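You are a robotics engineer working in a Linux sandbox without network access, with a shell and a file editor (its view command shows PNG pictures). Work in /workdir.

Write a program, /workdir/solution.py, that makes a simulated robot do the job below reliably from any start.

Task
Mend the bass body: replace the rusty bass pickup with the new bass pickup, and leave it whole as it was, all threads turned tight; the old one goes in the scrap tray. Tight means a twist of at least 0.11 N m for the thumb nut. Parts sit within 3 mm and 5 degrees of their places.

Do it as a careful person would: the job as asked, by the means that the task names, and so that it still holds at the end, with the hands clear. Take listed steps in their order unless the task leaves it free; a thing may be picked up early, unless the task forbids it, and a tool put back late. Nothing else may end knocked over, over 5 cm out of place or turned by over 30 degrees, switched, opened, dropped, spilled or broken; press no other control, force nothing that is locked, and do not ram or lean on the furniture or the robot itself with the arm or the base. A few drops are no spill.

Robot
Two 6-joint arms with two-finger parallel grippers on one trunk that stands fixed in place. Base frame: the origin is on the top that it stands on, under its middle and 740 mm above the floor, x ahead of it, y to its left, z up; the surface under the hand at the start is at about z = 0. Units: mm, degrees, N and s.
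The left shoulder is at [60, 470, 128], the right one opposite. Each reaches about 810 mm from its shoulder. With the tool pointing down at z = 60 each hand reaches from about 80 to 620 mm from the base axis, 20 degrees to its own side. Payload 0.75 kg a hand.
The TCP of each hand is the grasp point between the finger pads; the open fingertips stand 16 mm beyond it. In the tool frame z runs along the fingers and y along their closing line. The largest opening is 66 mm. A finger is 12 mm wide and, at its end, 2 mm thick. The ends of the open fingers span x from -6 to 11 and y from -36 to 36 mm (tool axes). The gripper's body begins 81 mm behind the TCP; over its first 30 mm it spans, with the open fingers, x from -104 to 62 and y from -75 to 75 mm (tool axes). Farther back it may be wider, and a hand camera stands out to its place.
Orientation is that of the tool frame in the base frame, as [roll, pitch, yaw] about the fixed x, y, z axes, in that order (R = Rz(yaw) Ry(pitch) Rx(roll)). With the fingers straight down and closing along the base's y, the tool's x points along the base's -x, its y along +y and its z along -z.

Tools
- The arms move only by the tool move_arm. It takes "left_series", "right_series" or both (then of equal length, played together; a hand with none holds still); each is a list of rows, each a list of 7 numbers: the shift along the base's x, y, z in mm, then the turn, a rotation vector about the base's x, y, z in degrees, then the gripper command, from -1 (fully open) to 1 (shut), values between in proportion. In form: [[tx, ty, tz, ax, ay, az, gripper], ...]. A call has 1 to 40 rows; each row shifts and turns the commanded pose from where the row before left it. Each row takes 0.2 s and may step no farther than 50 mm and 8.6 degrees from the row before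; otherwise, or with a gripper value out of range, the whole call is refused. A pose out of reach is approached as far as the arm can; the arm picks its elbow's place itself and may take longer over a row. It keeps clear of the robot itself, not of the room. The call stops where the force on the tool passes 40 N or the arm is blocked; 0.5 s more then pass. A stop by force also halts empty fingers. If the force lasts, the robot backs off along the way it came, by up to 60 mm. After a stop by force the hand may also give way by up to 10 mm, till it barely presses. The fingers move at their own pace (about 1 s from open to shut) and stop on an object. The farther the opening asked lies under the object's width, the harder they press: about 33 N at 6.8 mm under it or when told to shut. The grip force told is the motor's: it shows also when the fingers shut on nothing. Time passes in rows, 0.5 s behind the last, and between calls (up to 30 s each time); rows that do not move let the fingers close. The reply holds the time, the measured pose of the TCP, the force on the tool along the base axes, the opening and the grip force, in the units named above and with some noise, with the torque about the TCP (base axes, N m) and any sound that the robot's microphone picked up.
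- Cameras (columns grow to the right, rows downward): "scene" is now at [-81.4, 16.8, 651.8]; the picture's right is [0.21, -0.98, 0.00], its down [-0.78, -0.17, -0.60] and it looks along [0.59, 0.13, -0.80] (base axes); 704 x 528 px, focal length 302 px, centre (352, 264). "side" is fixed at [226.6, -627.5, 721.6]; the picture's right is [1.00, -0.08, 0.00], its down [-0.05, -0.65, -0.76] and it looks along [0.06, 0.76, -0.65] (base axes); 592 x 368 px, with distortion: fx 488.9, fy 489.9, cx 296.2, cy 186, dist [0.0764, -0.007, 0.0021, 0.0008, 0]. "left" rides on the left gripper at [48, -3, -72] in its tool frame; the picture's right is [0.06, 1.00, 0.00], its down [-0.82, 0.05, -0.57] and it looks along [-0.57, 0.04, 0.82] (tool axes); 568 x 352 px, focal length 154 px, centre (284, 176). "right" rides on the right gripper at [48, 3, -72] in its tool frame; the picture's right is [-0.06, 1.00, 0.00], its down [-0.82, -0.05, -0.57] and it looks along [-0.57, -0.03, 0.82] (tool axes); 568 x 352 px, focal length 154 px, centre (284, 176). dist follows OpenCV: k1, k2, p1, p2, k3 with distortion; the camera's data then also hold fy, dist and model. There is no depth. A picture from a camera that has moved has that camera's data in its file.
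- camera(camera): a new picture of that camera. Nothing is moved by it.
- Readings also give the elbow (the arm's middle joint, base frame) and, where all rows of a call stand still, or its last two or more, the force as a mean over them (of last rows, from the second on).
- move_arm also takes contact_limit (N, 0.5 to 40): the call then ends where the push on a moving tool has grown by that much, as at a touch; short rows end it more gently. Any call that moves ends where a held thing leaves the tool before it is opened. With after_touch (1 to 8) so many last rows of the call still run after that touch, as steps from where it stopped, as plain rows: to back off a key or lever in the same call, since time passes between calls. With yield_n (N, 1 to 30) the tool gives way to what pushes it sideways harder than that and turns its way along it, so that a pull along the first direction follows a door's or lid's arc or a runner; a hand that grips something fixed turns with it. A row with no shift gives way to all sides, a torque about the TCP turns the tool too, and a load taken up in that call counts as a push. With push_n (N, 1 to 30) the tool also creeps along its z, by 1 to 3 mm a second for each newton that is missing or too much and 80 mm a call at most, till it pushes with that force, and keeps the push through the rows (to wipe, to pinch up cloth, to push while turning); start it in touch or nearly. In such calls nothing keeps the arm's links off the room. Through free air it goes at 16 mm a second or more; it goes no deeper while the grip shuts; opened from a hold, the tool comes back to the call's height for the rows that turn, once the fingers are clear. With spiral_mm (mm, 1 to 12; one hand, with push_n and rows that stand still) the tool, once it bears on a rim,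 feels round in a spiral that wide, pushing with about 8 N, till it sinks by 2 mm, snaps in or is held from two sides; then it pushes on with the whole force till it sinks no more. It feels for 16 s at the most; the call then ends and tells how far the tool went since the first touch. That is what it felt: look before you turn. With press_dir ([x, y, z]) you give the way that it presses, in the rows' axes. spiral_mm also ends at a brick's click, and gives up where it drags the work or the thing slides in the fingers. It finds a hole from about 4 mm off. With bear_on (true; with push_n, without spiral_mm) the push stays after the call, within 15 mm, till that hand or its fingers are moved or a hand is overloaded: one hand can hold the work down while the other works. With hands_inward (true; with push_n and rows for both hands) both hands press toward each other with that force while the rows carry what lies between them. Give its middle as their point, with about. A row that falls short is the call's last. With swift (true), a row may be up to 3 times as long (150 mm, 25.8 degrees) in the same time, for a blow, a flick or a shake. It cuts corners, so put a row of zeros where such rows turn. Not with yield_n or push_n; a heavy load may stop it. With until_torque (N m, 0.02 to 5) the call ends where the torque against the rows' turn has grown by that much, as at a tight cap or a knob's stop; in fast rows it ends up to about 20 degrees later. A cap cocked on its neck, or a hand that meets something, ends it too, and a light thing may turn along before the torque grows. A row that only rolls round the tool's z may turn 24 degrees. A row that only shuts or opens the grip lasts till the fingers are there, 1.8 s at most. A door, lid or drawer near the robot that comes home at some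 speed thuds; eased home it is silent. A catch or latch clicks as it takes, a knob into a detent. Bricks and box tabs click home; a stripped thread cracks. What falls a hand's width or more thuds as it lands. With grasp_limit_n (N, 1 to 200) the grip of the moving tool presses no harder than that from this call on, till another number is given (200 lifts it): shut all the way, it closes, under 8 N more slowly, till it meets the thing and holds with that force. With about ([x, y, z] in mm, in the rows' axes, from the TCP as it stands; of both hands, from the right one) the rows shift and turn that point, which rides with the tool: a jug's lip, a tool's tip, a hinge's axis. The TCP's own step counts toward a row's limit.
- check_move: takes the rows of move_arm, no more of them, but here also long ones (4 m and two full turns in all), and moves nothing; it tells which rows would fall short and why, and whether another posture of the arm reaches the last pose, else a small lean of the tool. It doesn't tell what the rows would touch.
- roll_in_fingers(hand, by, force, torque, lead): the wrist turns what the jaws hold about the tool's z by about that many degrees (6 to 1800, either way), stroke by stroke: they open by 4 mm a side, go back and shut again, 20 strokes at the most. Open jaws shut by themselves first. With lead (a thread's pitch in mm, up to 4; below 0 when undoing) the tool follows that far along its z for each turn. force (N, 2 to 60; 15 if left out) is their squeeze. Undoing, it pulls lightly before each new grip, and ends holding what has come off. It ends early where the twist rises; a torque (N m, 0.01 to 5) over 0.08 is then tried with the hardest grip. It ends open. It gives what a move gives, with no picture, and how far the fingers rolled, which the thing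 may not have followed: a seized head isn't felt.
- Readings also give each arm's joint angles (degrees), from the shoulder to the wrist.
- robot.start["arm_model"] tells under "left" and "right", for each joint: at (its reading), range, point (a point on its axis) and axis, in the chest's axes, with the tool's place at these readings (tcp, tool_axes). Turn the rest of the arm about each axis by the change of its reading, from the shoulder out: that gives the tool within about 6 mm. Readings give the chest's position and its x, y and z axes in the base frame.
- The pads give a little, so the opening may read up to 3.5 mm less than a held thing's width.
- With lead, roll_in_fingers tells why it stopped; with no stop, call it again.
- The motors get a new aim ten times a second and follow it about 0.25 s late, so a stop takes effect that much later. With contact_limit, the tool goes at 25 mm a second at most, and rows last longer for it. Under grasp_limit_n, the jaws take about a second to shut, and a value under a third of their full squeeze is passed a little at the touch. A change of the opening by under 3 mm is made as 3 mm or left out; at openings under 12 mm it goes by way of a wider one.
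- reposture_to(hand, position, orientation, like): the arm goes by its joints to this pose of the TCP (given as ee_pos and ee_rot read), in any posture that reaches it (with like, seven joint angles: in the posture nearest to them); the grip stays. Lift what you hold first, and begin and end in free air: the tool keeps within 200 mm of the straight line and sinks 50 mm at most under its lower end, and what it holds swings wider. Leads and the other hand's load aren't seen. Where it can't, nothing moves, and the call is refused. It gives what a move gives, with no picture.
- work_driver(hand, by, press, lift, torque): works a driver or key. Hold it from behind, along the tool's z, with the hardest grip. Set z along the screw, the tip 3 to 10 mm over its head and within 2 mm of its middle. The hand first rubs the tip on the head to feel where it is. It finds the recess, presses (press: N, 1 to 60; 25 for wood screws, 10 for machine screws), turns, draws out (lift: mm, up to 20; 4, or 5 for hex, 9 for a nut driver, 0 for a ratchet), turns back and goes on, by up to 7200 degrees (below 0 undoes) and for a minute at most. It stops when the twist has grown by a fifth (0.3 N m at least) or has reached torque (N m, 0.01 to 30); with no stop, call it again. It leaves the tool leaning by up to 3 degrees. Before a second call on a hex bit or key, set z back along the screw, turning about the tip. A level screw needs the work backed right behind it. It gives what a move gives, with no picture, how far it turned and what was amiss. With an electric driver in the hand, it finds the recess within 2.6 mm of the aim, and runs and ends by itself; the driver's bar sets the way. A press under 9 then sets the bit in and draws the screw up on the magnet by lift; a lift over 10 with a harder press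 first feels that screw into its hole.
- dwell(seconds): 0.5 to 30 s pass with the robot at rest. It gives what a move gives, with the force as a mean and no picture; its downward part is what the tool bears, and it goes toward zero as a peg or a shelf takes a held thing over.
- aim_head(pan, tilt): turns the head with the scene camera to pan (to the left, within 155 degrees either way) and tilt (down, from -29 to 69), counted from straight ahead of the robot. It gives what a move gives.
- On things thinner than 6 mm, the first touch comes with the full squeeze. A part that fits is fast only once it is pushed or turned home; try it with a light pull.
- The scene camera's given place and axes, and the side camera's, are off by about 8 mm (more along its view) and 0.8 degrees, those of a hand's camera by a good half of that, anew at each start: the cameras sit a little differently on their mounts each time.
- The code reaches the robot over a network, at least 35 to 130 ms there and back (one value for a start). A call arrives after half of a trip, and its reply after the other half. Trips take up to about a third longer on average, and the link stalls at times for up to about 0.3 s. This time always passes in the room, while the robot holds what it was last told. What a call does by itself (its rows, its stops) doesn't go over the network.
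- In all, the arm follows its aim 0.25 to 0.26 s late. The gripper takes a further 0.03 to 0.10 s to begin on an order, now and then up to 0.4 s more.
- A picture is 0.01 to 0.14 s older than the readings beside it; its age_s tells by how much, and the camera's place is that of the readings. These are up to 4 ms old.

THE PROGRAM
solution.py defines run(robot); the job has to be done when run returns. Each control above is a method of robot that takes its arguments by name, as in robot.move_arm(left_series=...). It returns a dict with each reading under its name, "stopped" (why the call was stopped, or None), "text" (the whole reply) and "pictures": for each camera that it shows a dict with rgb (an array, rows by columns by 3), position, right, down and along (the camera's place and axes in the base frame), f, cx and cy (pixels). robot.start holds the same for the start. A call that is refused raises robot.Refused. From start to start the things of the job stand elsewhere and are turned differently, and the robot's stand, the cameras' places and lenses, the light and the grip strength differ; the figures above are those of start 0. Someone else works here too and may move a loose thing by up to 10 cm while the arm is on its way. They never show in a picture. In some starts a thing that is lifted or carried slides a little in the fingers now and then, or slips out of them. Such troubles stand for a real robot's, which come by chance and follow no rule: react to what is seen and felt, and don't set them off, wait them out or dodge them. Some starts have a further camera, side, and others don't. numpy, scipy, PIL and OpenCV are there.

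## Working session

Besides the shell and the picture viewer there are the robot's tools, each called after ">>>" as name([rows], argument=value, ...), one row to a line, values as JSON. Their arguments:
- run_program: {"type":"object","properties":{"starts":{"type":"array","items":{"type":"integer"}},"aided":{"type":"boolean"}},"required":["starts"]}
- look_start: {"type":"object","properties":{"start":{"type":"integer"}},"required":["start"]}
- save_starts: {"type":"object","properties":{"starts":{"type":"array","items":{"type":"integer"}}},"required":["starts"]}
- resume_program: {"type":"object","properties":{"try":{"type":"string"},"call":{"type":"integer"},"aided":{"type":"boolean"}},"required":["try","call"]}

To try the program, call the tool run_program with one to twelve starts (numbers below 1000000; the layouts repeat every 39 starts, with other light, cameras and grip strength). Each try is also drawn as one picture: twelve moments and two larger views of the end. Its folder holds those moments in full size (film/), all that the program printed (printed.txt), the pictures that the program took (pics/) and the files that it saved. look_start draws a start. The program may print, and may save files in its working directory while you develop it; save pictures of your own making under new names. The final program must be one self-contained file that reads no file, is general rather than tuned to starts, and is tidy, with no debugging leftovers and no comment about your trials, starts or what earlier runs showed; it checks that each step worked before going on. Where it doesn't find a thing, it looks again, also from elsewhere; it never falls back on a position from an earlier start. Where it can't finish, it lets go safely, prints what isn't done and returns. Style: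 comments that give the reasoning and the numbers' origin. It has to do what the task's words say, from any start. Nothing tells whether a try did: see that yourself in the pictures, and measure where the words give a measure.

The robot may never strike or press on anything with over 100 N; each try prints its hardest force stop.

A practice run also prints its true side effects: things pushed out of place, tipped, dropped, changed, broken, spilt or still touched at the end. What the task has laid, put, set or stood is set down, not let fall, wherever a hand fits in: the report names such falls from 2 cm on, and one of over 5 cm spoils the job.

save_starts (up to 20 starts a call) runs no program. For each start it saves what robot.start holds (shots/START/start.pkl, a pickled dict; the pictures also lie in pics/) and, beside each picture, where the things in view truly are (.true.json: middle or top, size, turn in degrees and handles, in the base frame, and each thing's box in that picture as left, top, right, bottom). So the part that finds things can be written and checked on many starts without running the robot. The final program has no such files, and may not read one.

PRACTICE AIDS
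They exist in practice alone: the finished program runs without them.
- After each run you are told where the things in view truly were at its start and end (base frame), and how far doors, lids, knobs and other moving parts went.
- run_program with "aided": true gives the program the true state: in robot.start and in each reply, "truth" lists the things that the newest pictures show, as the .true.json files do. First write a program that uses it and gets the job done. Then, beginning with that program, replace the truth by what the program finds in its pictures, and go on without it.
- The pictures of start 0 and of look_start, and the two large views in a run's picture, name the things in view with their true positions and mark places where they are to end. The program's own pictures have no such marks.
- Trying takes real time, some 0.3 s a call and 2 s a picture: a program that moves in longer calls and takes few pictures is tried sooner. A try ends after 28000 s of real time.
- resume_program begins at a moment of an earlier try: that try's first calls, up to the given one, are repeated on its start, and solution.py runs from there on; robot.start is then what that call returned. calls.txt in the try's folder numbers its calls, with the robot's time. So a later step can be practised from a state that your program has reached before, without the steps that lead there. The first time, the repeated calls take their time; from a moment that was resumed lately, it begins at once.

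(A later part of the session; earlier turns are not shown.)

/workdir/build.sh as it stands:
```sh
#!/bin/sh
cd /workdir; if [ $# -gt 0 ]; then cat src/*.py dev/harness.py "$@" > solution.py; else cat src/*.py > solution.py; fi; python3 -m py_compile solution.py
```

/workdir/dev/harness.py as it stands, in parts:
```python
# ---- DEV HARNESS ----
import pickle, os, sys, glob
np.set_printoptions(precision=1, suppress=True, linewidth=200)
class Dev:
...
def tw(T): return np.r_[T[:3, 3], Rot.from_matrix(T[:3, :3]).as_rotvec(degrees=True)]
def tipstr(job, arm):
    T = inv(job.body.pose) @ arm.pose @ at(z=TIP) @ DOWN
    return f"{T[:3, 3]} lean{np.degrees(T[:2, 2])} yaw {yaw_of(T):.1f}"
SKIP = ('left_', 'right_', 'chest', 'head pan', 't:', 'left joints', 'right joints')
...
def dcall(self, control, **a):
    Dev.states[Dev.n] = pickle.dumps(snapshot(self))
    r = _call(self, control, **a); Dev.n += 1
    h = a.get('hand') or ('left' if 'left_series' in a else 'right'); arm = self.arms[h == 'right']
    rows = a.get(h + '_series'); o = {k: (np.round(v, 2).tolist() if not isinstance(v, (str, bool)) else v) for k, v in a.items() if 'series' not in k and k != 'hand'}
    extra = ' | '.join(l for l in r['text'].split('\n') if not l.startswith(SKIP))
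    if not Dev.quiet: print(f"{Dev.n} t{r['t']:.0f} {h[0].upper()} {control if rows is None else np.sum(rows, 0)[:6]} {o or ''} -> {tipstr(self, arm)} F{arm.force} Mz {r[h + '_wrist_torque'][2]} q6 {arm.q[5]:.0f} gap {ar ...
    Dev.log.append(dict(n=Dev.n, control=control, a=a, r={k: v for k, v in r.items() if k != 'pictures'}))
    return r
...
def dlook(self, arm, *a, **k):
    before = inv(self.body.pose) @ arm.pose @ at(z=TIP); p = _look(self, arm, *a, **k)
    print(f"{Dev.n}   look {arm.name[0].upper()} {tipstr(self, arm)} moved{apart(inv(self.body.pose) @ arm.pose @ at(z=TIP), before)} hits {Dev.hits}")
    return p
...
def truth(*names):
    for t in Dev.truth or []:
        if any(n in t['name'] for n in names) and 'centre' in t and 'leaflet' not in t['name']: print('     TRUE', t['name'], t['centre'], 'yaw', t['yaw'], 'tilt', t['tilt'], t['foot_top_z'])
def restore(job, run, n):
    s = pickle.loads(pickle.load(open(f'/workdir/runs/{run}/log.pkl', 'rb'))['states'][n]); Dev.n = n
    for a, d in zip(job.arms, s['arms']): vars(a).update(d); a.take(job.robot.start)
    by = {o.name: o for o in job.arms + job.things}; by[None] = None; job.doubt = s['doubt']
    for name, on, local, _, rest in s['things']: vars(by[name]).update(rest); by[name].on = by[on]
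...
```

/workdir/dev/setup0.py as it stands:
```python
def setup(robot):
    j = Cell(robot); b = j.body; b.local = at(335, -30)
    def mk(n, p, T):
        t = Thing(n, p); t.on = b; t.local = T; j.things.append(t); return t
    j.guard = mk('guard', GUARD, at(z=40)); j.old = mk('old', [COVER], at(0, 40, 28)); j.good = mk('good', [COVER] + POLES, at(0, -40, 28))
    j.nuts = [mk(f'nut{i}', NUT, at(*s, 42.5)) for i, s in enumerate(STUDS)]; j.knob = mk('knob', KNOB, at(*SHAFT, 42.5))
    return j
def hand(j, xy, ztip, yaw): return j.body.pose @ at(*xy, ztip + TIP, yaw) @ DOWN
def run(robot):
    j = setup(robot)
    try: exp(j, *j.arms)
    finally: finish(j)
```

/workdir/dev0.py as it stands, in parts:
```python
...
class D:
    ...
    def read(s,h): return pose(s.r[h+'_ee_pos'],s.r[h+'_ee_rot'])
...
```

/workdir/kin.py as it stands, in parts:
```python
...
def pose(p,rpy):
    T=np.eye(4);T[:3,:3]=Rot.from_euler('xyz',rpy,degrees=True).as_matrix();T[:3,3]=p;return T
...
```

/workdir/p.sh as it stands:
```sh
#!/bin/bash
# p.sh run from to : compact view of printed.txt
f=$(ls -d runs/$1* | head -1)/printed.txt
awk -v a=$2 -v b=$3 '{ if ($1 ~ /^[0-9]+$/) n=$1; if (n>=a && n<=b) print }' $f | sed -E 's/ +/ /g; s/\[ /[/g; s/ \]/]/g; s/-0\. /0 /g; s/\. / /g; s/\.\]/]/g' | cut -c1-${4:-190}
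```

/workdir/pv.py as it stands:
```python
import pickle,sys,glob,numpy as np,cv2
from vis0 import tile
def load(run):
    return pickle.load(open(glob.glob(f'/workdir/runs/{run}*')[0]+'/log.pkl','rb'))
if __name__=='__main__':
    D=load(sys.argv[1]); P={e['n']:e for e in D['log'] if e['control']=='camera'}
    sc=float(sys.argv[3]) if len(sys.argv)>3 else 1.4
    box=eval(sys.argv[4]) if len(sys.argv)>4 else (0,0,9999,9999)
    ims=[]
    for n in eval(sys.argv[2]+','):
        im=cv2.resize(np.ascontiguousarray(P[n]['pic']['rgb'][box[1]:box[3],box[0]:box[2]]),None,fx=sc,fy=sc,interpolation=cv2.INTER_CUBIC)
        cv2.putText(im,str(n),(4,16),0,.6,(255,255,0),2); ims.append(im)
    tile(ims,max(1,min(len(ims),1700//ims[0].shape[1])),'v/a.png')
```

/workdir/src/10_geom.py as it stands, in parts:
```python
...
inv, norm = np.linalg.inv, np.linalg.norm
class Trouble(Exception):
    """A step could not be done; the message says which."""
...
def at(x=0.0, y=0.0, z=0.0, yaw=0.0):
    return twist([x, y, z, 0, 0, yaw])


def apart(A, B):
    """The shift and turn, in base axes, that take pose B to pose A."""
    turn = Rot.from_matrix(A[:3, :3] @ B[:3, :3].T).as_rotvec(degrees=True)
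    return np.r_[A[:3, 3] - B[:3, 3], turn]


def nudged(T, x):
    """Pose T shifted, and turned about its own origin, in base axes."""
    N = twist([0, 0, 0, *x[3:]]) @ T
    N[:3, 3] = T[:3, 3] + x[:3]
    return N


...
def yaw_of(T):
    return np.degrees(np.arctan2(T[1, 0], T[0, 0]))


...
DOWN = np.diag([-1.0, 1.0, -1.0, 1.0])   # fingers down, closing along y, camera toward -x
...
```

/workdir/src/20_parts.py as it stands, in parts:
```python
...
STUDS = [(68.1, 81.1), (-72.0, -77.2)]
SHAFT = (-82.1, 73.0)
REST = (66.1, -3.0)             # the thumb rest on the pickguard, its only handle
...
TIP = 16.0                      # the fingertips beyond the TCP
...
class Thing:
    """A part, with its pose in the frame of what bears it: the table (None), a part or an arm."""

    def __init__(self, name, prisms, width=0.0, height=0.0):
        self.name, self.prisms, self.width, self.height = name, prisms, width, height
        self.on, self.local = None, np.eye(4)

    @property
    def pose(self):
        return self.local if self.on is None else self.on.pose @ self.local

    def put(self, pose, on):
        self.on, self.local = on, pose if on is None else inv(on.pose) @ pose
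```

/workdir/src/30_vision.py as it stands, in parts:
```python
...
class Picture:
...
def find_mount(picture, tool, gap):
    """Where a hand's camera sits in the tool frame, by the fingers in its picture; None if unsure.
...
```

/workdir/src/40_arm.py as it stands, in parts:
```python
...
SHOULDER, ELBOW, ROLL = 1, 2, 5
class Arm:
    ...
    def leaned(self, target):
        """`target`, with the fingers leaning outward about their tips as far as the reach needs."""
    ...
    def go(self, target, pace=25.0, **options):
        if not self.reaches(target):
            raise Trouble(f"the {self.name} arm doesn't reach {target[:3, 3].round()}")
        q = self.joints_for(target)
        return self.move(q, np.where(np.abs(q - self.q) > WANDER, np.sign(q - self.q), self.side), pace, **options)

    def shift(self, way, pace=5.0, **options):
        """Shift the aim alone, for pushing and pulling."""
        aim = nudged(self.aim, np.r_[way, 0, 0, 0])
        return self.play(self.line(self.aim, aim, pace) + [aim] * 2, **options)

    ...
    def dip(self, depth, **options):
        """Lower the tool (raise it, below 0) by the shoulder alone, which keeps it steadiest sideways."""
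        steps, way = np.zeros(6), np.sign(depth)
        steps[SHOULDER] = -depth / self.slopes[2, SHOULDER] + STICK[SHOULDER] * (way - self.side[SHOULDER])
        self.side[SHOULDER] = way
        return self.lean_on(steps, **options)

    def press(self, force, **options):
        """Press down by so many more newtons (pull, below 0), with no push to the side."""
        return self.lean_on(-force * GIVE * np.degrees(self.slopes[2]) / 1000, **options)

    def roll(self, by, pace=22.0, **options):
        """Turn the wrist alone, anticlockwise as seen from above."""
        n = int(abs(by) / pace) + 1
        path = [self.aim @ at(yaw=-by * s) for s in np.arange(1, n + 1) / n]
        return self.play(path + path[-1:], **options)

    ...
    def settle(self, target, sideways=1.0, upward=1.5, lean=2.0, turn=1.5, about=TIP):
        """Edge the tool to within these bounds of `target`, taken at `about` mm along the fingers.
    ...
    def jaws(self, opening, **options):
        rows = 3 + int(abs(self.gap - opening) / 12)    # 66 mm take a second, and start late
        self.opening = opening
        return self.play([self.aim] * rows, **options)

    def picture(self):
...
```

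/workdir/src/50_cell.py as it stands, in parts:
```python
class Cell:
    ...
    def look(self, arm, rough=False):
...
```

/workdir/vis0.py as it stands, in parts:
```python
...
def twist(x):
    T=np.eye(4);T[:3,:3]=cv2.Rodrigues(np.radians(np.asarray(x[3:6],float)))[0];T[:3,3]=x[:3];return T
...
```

View /workdir/v/a.png

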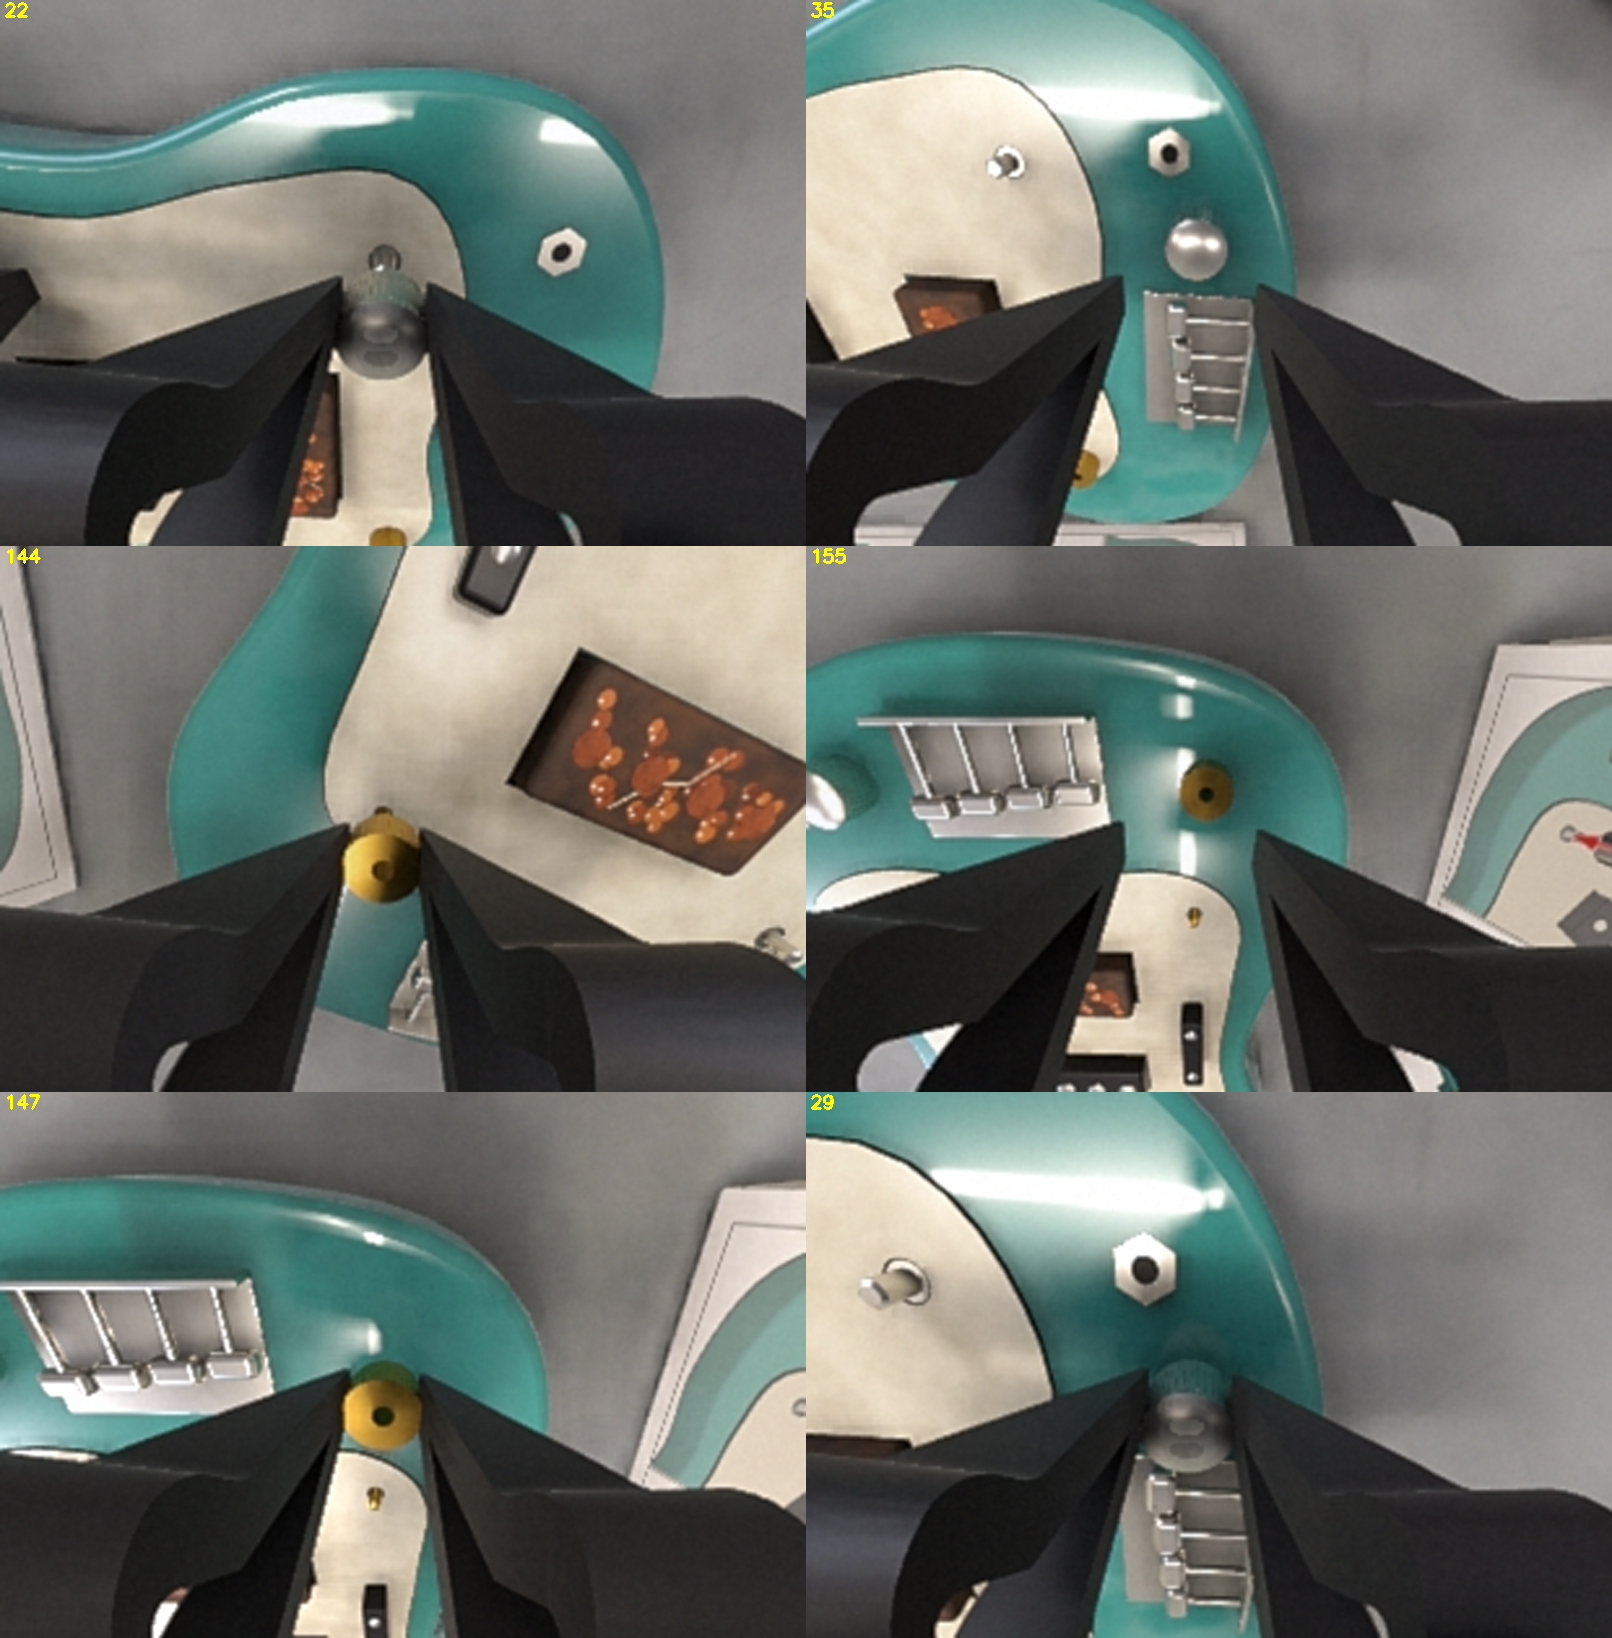

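```bash
cd /workdir && python3 - <<'E'
s=open('src/40_arm.py').read()
s=s.replace('''    def roll(self, by, pace=22.0, **options):
        """Turn the wrist alone, anticlockwise as seen from above."""
''','''    @property
    def wound(self):
        """The wrist's roll, counted anticlockwise as seen from above (the arms are mirror images)."""
        return self.q[ROLL] * np.sign(self.slopes[5, ROLL])

    def roll(self, by, pace=22.0, **options):
        """Turn the wrist alone, anticlockwise as seen from above."""
''')
s=s.replace('''    def shift(self''','''    def rise(self, height, pace=8.0):
        return self.go(self.leaned(nudged(self.pose, [0, 0, height, 0, 0, 0])), pace)

    def shift(self''')
open('src/40_arm.py','w').write(s)
s=open('dev/harness.py').read()
a=s.index('    if not Dev.quiet');b=s.index('    Dev.log.append(dict(n=Dev.n, control=control')
s=s[:a]+'''    who = [f.name for f in traceback.extract_stack()[:-1] if f.name not in ('play', 'move', 'lean_on')][-1]
    if not Dev.quiet: print(f"{Dev.n} {h[0].upper()} {who} {o or ''} {tipstr(self, arm)} F{arm.force.round()} M{arm.torque} g{arm.gap} {extra}")
'''+s[b:]
s=s.replace("import pickle, os","import traceback, pickle, os")
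s=s.replace('''return f"{T[:3, 3]} lean{np.degrees(T[:2, 2])} yaw {yaw_of(T):.1f}"''','''return f"{T[:3, 3]} {np.r_[np.degrees(T[:2, 2]), yaw_of(T)]}"''')
s=s.replace('''look {arm.name[0].upper()} {tipstr(self, arm)} moved{apart(inv(self.body.pose) @ arm.pose @ at(z=TIP), before)} hits {Dev.hits}''','''look {apart(inv(self.body.pose) @ arm.pose @ at(z=TIP), before)[:3]} {Dev.hits}''')
open('dev/harness.py','w').write(s)
E
cat > dev/e8.py <<'E'
def grab(j, A, xy, top, low, yaw, tol=1.0):
    A.go(hand(j, xy, top + 12, yaw), 12); j.look(A)
    A.go(hand(j, xy, low + 1, yaw), 5); j.look(A); A.settle(hand(j, xy, low, yaw), tol, 1.5)
def lay(j, A, t, spot, high):
    T = lambda z: j.body.pose @ at(*spot[:2], z, yaw_of(inv(j.body.pose) @ t.pose)) @ inv(t.local)
    A.go(T(high), 6); j.look(A); A.go(T(spot[2] + 4), 5); j.look(A); A.settle(T(spot[2] + 3), 1.5, 1.5)
    A.dip(4); j.look(A); print('bottom', t.pose[2, 3]); t.put(t.pose, j.body); A.jaws(32); A.rise(50); j.look(A); truth('thumb', 'knob')
def yaw_for(j, A, w): return yaw_of(inv(j.body.pose) @ A.pose @ DOWN) + w - A.wound
def away(A): A.go(at(250, A.shoulder[1] * .6, 200, 0) @ DOWN)
def knob_off(j, L, R):
    away(R); L.opening = 38; R.opening = 0
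    L.go(hand(j, SHAFT, 120, 0)); j.look(L, True)
    hold = lambda z: j.body.pose @ at(-62, -35, z) @ twist([0, 0, 0, 30, 0, 0]) @ DOWN @ at(z=-TIP)
    R.go(hold(110)); j.look(R, True); R.go(hold(50), 8); j.look(R)
    R.dip(8); R.press(20); j.look(R)
    grab(j, L, SHAFT, 63, 48, 0)
    L.jaws(0); j.look(L); j.knob.put(j.knob.pose, L)
    for i in range(8):
        L.shift([0, 0, 4])
        if 'pop' in j.reply['text']: break
    L.go(hand(j, SHAFT, 72, 0), 5); j.look(L); truth('body', 'knob')
    R.press(-20); R.go(hold(110), 10); away(R)
    lay(j, L, j.knob, (-60, 138, 40), 64)
def nut_off(j, A, i, spot):
    A.opening = 32; nut = j.nuts[i]
    A.go(hand(j, STUDS[i], 100, 0)); j.look(A); yaw = yaw_for(j, A, -162); z = 47
    A.roll(-162 - A.wound)
    for k in range(9):
        grab(j, A, STUDS[i], 54, z, yaw)
        A.jaws(0); z0 = A.pose[2, 3]; nut.put(nut.pose, A); A.press(-6); A.roll(324)
        for _ in range(3):
            if A.force[2] < -6 or A.pose[2, 3] > z0 + 3: break
            A.press(-3)
        print('rose', A.pose[2, 3] - z0)
        if A.pose[2, 3] > z0 + 2.5: break
        nut.put(nut.pose, j.body); A.jaws(32); A.rise(14); A.roll(-324); z += .6
    else: raise Trouble('nut')
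    A.rise(12, 5); j.look(A); truth('thumb', 'body'); A.roll(-A.wound)
    lay(j, A, nut, spot, 58)
    away(A)
def exp(j, L, R):
    for a in j.arms: a.mount = find_mount(Picture(j.robot.start['pictures'][a.name]), a.read, a.gap)
    knob_off(j, L, R)
    nut_off(j, L, 0, (72, 135, 40)); nut_off(j, R, 1, (0, -130, 28))
    R.opening = 26; R.go(hand(j, REST, 100, 90)); j.look(R); grab(j, R, REST, 58, 45, 90)
    R.jaws(0); j.look(R); j.guard.put(j.guard.pose, R); print('GUARD HELD')
    for k in range(5):
        R.rise(8, 3); j.look(R); truth('pick', 'body')
    j.picture('scene')
E
./build.sh dev/setup0.py dev/e8.py
```

```text
(no output)
```

>>> run_program(starts=[0], aided=true)

```text
start 0: the program ran to its end; ended at 433 s after 277 calls; force stops 0; side effects: bass guard is still touched; picture: runs/013_start0/film.png
truly, at the start (base frame, mm): bass pickguard middle [326.0, -40.0, 49.0], turned -90.0 degrees; bass pickup middle [335.0, -70.0, 42.0], turned -90.0 degrees; bass pickup middle [438.0, 366.0, 14.0], turned -31.0 degrees; thumb nut middle [403.0, 51.0, 48.0], turned -90.0 degrees; thumb nut middle [263.0, -107.0, 48.0], turned -90.0 degrees; volume knob middle [253.0, 43.0, 53.0], turned -90.0 degrees; rusty bass pickup middle [335.0, 10.0, 42.0], turned -90.0 degrees; scrap tray top [145.0, 277.0, 4.0], turned 159.0 degrees; bass body middle [336.0, -22.0, 27.0], turned -90.0 degrees; scrap tray middle [145.0, 277.0, 12.0], turned 159.0 degrees; bushing nut middle [275.0, -275.0, 20.0], turned -90.0 degrees; bushing nut middle [225.0, -275.0, 20.0], turned -90.0 degrees; string retainer middle [321.0, -275.0, 14.0], turned -180.0 degrees; parts board middle [295.0, -305.0, 10.0], turned -90.0 degrees; string nut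 middle [365.0, -305.0, 18.0], turned 0.0 degrees; bushing nut middle [275.0, -330.0, 20.0], turned -90.0 degrees
truly, at the end (base frame, mm): bass pickguard middle [324.0, -43.0, 83.0], turned -90.0 degrees; bass pickup middle [334.0, -72.0, 42.0], turned -90.0 degrees; bass pickup middle [438.0, 366.0, 14.0], turned -31.0 degrees; thumb nut middle [404.0, 104.0, 46.0], turned 151.0 degrees; thumb nut middle [333.0, -164.0, 34.0], turned 178.0 degrees; volume knob middle [272.0, 106.0, 50.0], turned -89.0 degrees; rusty bass pickup middle [333.0, 8.0, 42.0], turned -90.0 degrees; scrap tray top [145.0, 277.0, 4.0], turned 159.0 degrees; bass body middle [334.0, -24.0, 27.0], turned -90.0 degrees; bass body leaflet middle [617.0, -46.0, 139.0], turned -85.0 degrees; scrap tray middle [145.0, 277.0, 12.0], turned 159.0 degrees; string retainer middle [321.0, -275.0, 14.0], turned -180.0 degrees; bushing nut middle [275.0, -275.0, 20.0], turned -90.0 degrees; string nut middle [365.0, -305.0, 18.0], turned 0.0 degrees; parts board middle [295.0, -305.0, 10.0], turned -90.0 degrees; bushing nut middle [225.0, -275.0, 20.0], turned -90.0 degrees
1.] M0.03 g25.7 
265 R jaws  [66.1 -3.1 44.3] [-0.3 -0.3 89.8] F[-0. -1.  0.] M0.01 g11.3 
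266   look [-0.   0.   0.7] 198/244
GUARD HELD
267 R go  [66.5 -3.9 52.6] [-0.4 -0.7 89.6] F[-1. -1. -3.] M-0.01 g11.3 
268   look [-0.3 -0.  -0.1] 122/160
     TRUE bass pickguard [324.0, -42.0, 57.0] yaw -90.0 tilt 0 [47.0, 66.0]
     TRUE bass pickup [334.0, -72.0, 42.0] yaw -90.0 tilt 0 [28.0, 55.0]
     TRUE bass pickup [438.0, 366.0, 14.0] yaw -31.0 tilt 0 [0.0, 27.0]
     TRUE rusty bass pickup [333.0, 8.0, 42.0] yaw -90.0 tilt 0 [28.0, 55.0]
     TRUE bass body [334.0, -24.0, 27.0] yaw -90.0 tilt 0 [0.0, 55.0]
269 R go  [65.2 -4.9 55.9] [-0.1 -0.6 89.5] F[ 1.  1. -3.] M0.01 g11.3 
270   look [ 0.1  0.2 -0.1] 91/102
     TRUE bass pickguard [323.0, -43.0, 60.0] yaw -90.0 tilt 1 [50.0, 71.0]
     TRUE bass pickup [334.0, -72.0, 42.0] yaw -90.0 tilt 0 [28.0, 55.0]
     TRUE bass pickup [438.0, 366.0, 14.0] yaw -31.0 tilt 0 [0.0, 27.0]
     TRUE rusty bass pickup [333.0, 8.0, 42.0] yaw -90.0 tilt 0 [28.0, 55.0]
     TRUE bass body [334.0, -24.0, 27.0] yaw -90.0 tilt 0 [0.0, 55.0]
271 R go  [65.2 -4.8 61.2] [-0.2 -0.6 89.4] F[-0.  1. -3.] M0.01 g11.3 
272   look [-1.9 -0.8  9.4] 63/66
     TRUE bass pickguard [323.0, -43.0, 66.0] yaw -90.0 tilt 1 [56.0, 76.0]
     TRUE bass pickup [334.0, -72.0, 42.0] yaw -90.0 tilt 0 [28.0, 55.0]
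     TRUE bass pickup [438.0, 366.0, 14.0] yaw -31.0 tilt 0 [0.0, 27.0]
     TRUE rusty bass pickup [333.0, 8.0, 42.0] yaw -90.0 tilt 0 [28.0, 55.0]
     TRUE bass body [334.0, -24.0, 27.0] yaw -90.0 tilt 0 [0.0, 55.0]
273 R go  [63.3 -5.8 79.8] [ 0.8  2.7 88.7] F[ 0. -0. -3.] M0.05 g11.3 
274   look [0. 0. 0.] 56/56
     TRUE bass pickguard [323.0, -43.0, 75.0] yaw -90.0 tilt 0 [65.0, 85.0]
     TRUE bass pickup [334.0, -72.0, 42.0] yaw -90.0 tilt 0 [28.0, 55.0]
     TRUE bass pickup [438.0, 366.0, 14.0] yaw -31.0 tilt 0 [0.0, 27.0]
     TRUE rusty bass pickup [333.0, 8.0, 42.0] yaw -90.0 tilt 0 [28.0, 55.0]
     TRUE bass body [334.0, -24.0, 27.0] yaw -90.0 tilt 0 [0.0, 55.0]
275 R go  [63.6 -5.6 88.3] [ 0.7  2.6 88.6] F[ 1. -1. -4.] M0.05 g11.3 
276   look [0. 0. 0.] 37/44
     TRUE bass pickguard [324.0, -43.0, 83.0] yaw -90.0 tilt 0 [74.0, 93.0]
     TRUE bass pickup [334.0, -72.0, 42.0] yaw -90.0 tilt 0 [28.0, 55.0]
     TRUE bass pickup [438.0, 366.0, 14.0] yaw -31.0 tilt 0 [0.0, 27.0]
     TRUE rusty bass pickup [333.0, 8.0, 42.0] yaw -90.0 tilt 0 [28.0, 55.0]
     TRUE bass body [334.0, -24.0, 27.0] yaw -90.0 tilt 0 [0.0, 55.0]
```

```bash
cd /workdir
sed -n '1,/^def exp/p' dev/e8.py | head -n -1 > dev/lib.py
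cat > dev/e9.py <<'E'
def exp(j, L, R):
    restore(j, '013_start0', 269); R.aim = pickle.loads(pickle.load(open('/workdir/runs/013_start0/log.pkl', 'rb'))['states'][269])['arms'][1]['aim']
    G = lambda z, s=1: j.body.pose @ at(-235 * s, -130 * s, z) @ inv(j.guard.local)
    R.go(G(68, 0), 4); R.go(G(68), 15); R.go(G(6), 8); j.picture('right'); truth('guard'); R.dip(7); j.picture('right'); truth('guard')
    j.guard.put(j.guard.pose, None)
    L.opening = 66
    for xy, z, yaw in (((0, 60), 110, 0), ((0, 40), 80, 90), ((0, 40), 80, -90), ((-40, 20), 80, -45), ((30, 60), 75, 180), ((-70, 70), 70, 30), ((50, 80), 70, -30), ((-40, -30), 75, 100), ((0, 40), 70, 0)):
        L.go(hand(j, xy, z, yaw)); j.look(L)
    grab(j, L, (0, 40), 55, 44, 0); L.jaws(0); j.look(L); j.old.put(j.old.pose, L); print('OLD HELD')
    for k in range(3): L.rise(14, 4); j.look(L); truth('pickup', 'body')
    j.picture('scene')
E
./build.sh dev/setup0.py dev/lib.py dev/e9.py
```

```text
(no output)
```

>>> resume_program(try="013_start0", call=269, aided=true)

```text
start 0: the program ran to its end; ended at 492 s after 38 calls; force stops 0; side effects: bass guard is still touched; bass pickup old is still touched; picture: runs/014_start0/film.png
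truly, at the start (base frame, mm): bass pickguard middle [326.0, -40.0, 49.0], turned -90.0 degrees; bass pickup middle [335.0, -70.0, 42.0], turned -90.0 degrees; bass pickup middle [438.0, 366.0, 14.0], turned -31.0 degrees; thumb nut middle [403.0, 51.0, 48.0], turned -90.0 degrees; thumb nut middle [263.0, -107.0, 48.0], turned -90.0 degrees; volume knob middle [253.0, 43.0, 53.0], turned -90.0 degrees; rusty bass pickup middle [335.0, 10.0, 42.0], turned -90.0 degrees; scrap tray top [145.0, 277.0, 4.0], turned 159.0 degrees; bass body middle [336.0, -22.0, 27.0], turned -90.0 degrees; scrap tray middle [145.0, 277.0, 12.0], turned 159.0 degrees; bushing nut middle [275.0, -275.0, 20.0], turned -90.0 degrees; bushing nut middle [225.0, -275.0, 20.0], turned -90.0 degrees; string retainer middle [321.0, -275.0, 14.0], turned -180.0 degrees; parts board middle [295.0, -305.0, 10.0], turned -90.0 degrees; string nut middle [365.0, -305.0, 18.0], turned 0.0 degrees; bushing nut middle [275.0, -330.0, 20.0], turned -90.0 degrees
truly, at the end (base frame, mm): bass pickguard middle [88.0, -177.0, 10.0], turned -90.0 degrees; bass pickup middle [334.0, -72.0, 42.0], turned -90.0 degrees; bass pickup middle [438.0, 366.0, 14.0], turned -31.0 degrees; thumb nut middle [404.0, 104.0, 46.0], turned 151.0 degrees; thumb nut middle [333.0, -164.0, 34.0], turned 178.0 degrees; volume knob middle [272.0, 106.0, 50.0], turned -89.0 degrees; rusty bass pickup middle [331.0, 9.0, 75.0], turned -89.0 degrees; scrap tray top [145.0, 277.0, 4.0], turned 159.0 degrees; bass body middle [334.0, -24.0, 27.0], turned -90.0 degrees; bushing nut middle [225.0, -275.0, 20.0], turned -90.0 degrees; parts board middle [295.0, -305.0, 10.0], turned -90.0 degrees; string nut middle [365.0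, -305.0, 18.0], turned 0.0 degrees; bass body leaflet middle [617.0, -46.0, 139.0], turned -85.0 degrees; scrap tray middle [145.0, 277.0, 12.0], turned 159.0 degrees; machine head middle [222.0, -578.0, 27.0], turned -180.0 degrees
 L go  [-0.  42.5 77.9] [ 0.3 -0.6 89.8] F[-3.  5.  0.] M-0.03 g65.8 
279   look [-0.1 -0.3  0.2] 162/233
280 L go  [-1.4 39.  76.2] [  0.5  -0.2 -90.1] F[ 0. -0. -2.] M-0.01 g65.8 
281   look [ 0.1  0.5 -0.4] 239/303
282 L go  [-39.3  19.5  80.6] [ -0.1  -0.1 -44.9] F[ 1. -3. -1.] M0.01 g65.8 
283   look [ 0.2 -0.1  0.2] 316/373
284 L go  [31.4 61.3 77.9] [   0.1    0.  -179.6] F[-1.  0. -1.] M0.05 g65.8 
285   look [-0.1  0.1 -0. ] 265/322
286 L go  [-69.6  69.9  70.1] [-0.5  0.3 29.7] F[ 2. -5.  0.] M0.01 g65.8 
287   look [-0.3  0.1 -0.1] 227/278
288 L go  [50.2 82.6 68.8] [ -0.1   0.1 -29.7] F[-3.  2. -0.] M-0.01 g65.8 
289   look [ 0.2 -0.6  0.1] 163/216
290 L go  [-41.6 -30.2  72.3] [ 0.3 -0.5 99.7] F[-3.  7. -2.] M0.0 g65.8 
291   look [-0.4  0.5  0.1] 257/298
292 L go  [ 0.9 40.3 69.2] [-0.1 -0.1  0.2] F[ 3. -6. -1.] M0.02 g65.8 
293   look [ 0.4 -0.  -0.1] 216/277
294 L go  [ 0.9 41.1 65.9] [-0.3  0.   0.3] F[ 5. -7. -0.] M-0.01 g65.8 
295   look [ 0.  -0.2  0.2] 213/273
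296 L go  [ 0.1 40.1 49. ] [-0.1  0.4 -0.3] F[-1. -0.  1.] M0.03 g65.8 
297   look [-0.1  0.4  0. ] 157/245
298 L settle  [-0.9 40.1 45. ] [-0.3  0.6 -0.4] F[ 2. -4.  1.] M-0.02 g65.8 
299 L jaws  [-1.2 40.2 43.6] [-0.3  0.6  0.1] F[ 1.  0. -0.] M0.0 g33.4 
300   look [-0.3 -0.4 -0.3] 144/214
OLD HELD
301 L go  [-2.5 40.6 50.1] [-0.2 -0.4  0.2] F[ 2. -3. -5.] M0.02 g33.4 
302   look [ 0.7  0.9 -0.2] 122/182
     TRUE bass pickup [334.0, -72.0, 42.0] yaw -90.0 tilt 0 [28.0, 55.0]
     TRUE bass pickup [438.0, 366.0, 14.0] yaw -31.0 tilt 0 [0.0, 27.0]
     TRUE rusty bass pickup [332.0, 9.0, 48.0] yaw -90.0 tilt 1 [35.0, 62.0]
     TRUE bass body [334.0, -24.0, 27.0] yaw -90.0 tilt 0 [0.0, 55.0]
303 L go  [-2.6 43.  60.2] [-0.3 -0.   0.4] F[ 1. -1. -4.] M-0.03 g33.4 
304   look [-0.4 -0.3  0.1] 153/202
     TRUE bass pickup [334.0, -72.0, 42.0] yaw -90.0 tilt 0 [28.0, 55.0]
     TRUE bass pickup [438.0, 366.0, 14.0] yaw -31.0 tilt 0 [0.0, 27.0]
     TRUE rusty bass pickup [331.0, 10.0, 58.0] yaw -89.0 tilt 1 [44.0, 72.0]
     TRUE bass body [334.0, -24.0, 27.0] yaw -90.0 tilt 0 [0.0, 55.0]
305 L go  [-3.6 41.7 77.2] [-0.2 -0.   0.5] F[-0.  2. -2.] M0.0 g33.4 
306   look [-0.  -0.2  0.2] 189/230
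     TRUE bass pickup [334.0, -72.0, 42.0] yaw -90.0 tilt 0 [28.0, 55.0]
     TRUE bass pickup [438.0, 366.0, 14.0] yaw -31.0 tilt 0 [0.0, 27.0]
     TRUE rusty bass pickup [331.0, 9.0, 75.0] yaw -89.0 tilt 1 [62.0, 89.0]
     TRUE bass body [334.0, -24.0, 27.0] yaw -90.0 tilt 0 [0.0, 55.0]
```

```bash
cd /workdir && ./p.sh 014 270 277; python3 pv.py 014 273,279,283,300,306,307 1.4 '(0,0,600,400)'
```

```text
270 R go [66.5 -3.6 73.2] [-0.4 -0.8 89.7] F[1 3 -2] M0.0 g11.3 
271 R go [-168.6 -131 82.7] [-1.1 -2.1 90.2] F[1 4 -1] M0.02 g11.3 
272 R go [-170 -134.1 15] [-0.7 -1.3 89.6] F[0 1 1] M-0.02 g11.3 
 TRUE bass pickguard [89.0, -173.0, 18.0] yaw -90.0 tilt 1 [8.0, 28.0]
274 R dip [-170.2 -137.1 7.5] [-0.5 -0.1 89.6] F[0 0 1] M-0.02 g11.3 
 TRUE bass pickguard [88.0, -176.0, 11.0] yaw -90.0 tilt 1 [0.0, 22.0]
276 L go [-0.6 60.2 104.8] [0.1 -0.2 0.2] F[-3 4 -2] M0.01 g65.8 
277 look [0.1 1.2 -0.2] 278/322
```

View /workdir/v/a.png

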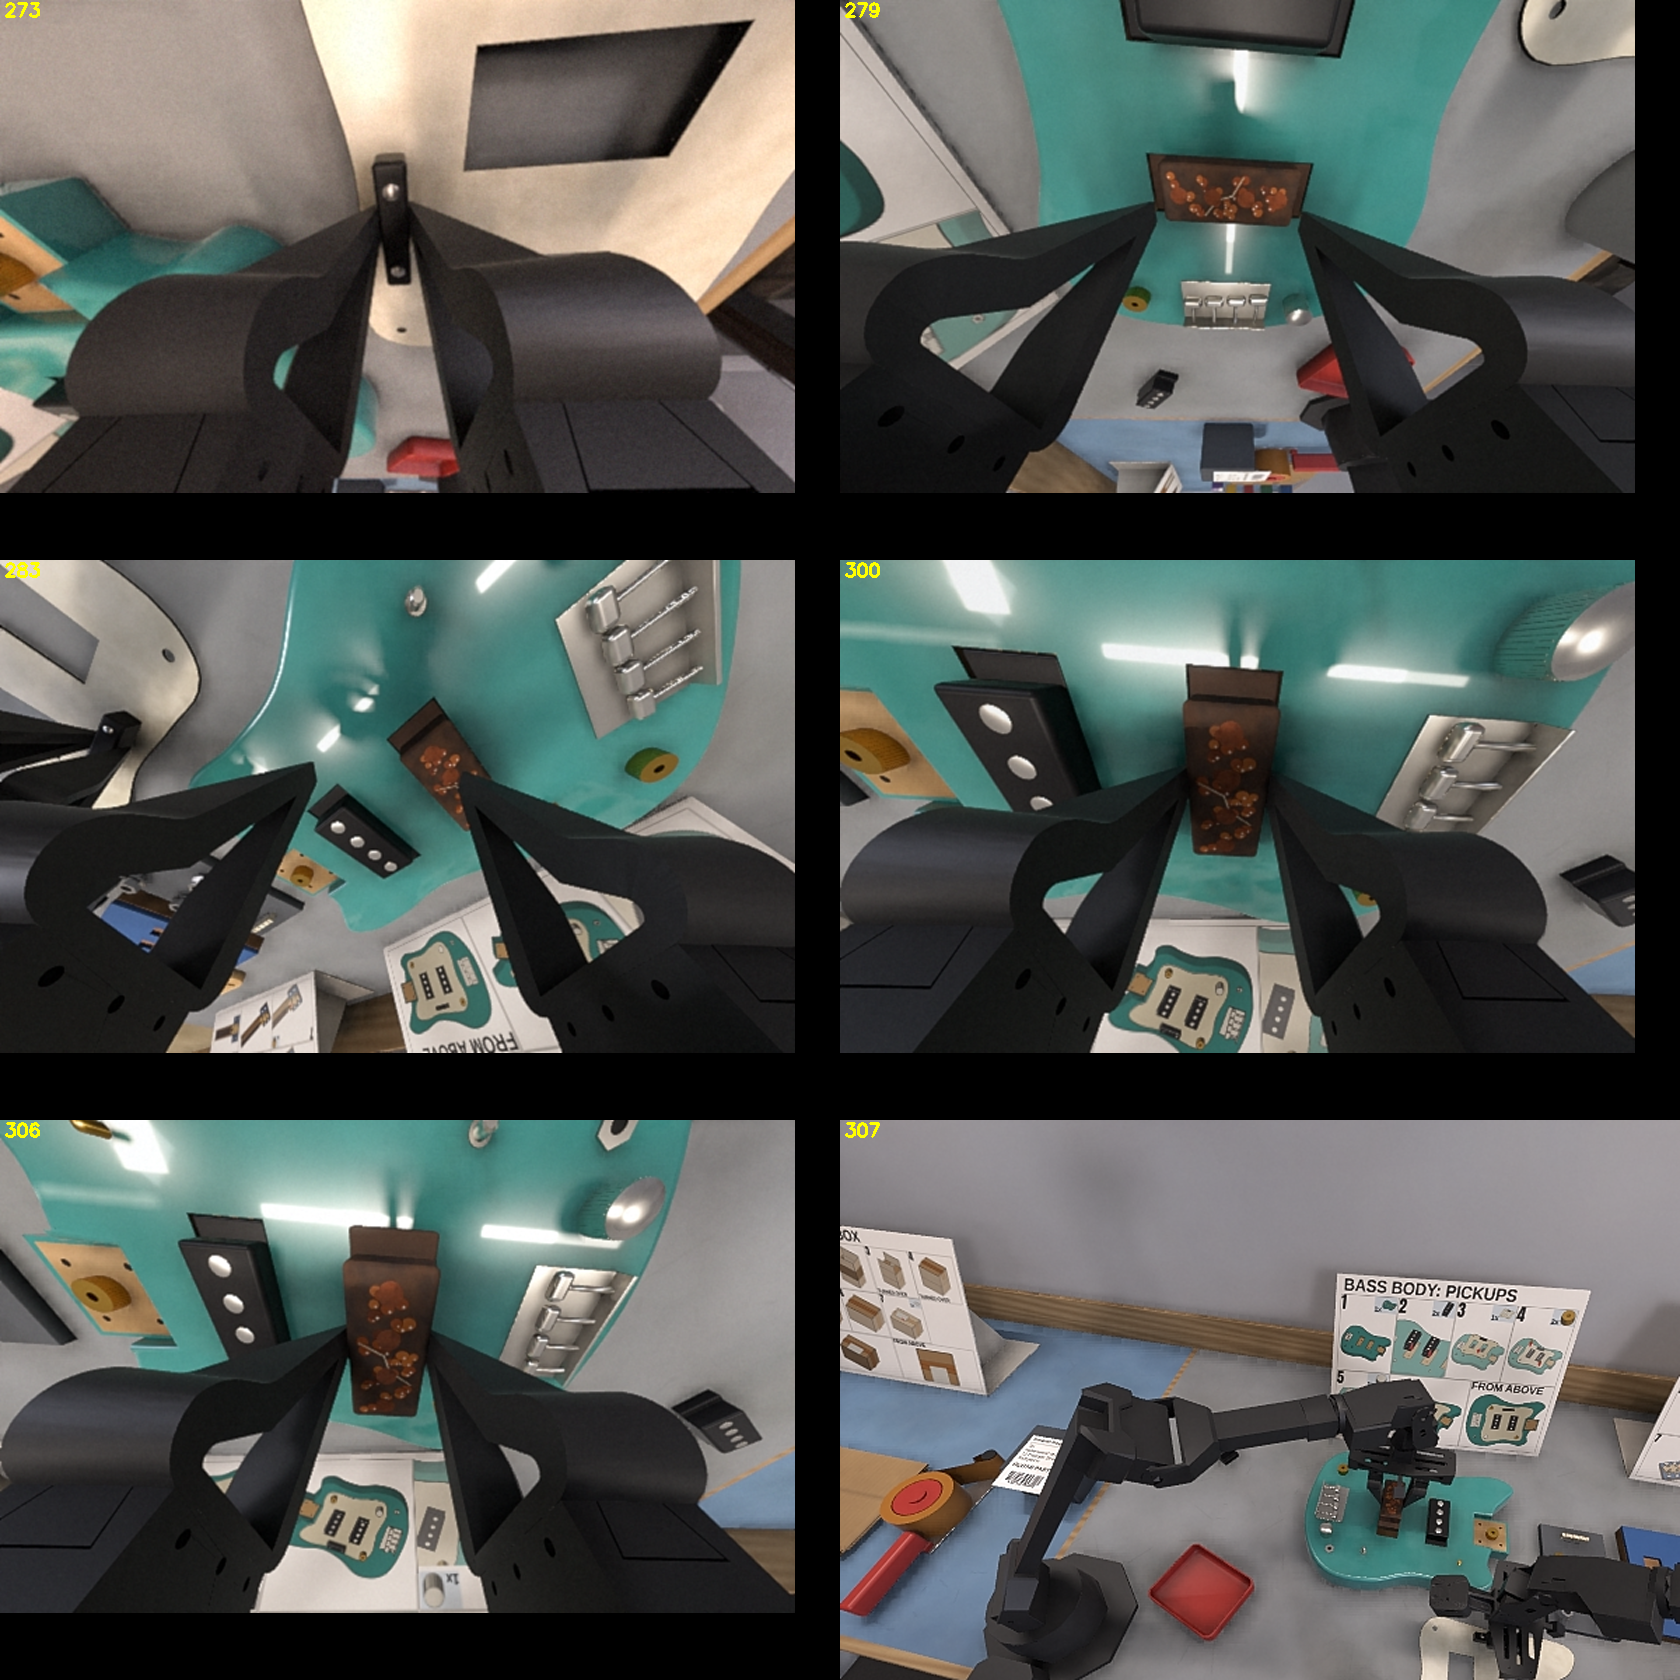

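```bash
cd /workdir
python3 - <<'E'
s=open('dev/harness.py').read()
s=s.replace("pickle.load(open(f'/workdir/runs/{run}/log.pkl', 'rb'))","pickle.load(open(glob.glob(f'/workdir/runs/{run}*')[0] + '/log.pkl', 'rb'))")
open('dev/harness.py','w').write(s)
E
cat > dev/e10.py <<'E'
def exp(j, L, R):
    restore(j, '014', 307); Dev.quiet = True
    t = j.old; t.local = inv(L.pose) @ j.body.pose @ at(-2.6, 41.3, 62, .7)
    T = lambda x, y, z: j.body.pose @ at(x, 40 + y, z) @ inv(t.local)
    where = lambda: tw(inv(j.body.pose) @ t.pose) - [0, 40, 0, 0, 0, 0]
    for x, y in ((0, 0), (0, 0), (1, 0), (0, 1), (-1, 0), (0, -1), (2, 0), (0, 2), (-2, 0), (0, -2), (3, 0), (0, -3)):
        L.go(T(x, y, 46), 5); j.look(L); n = Dev.n; ok = L.settle(T(x, y, 43), .5, 1.2, 1.0, .6, 30); a = where()
        L.dip(5); b = where(); f = L.force; L.dip(3); print((x, y), Dev.n - n, ok, 'hover', a, 'dip', b[:3], f, 'dip', where()[:3], L.force); j.look(L); truth('rusty', 'body')
        L.rise(14, 4)
E
./build.sh dev/setup0.py dev/lib.py dev/e10.py
```

```text
(no output)
```

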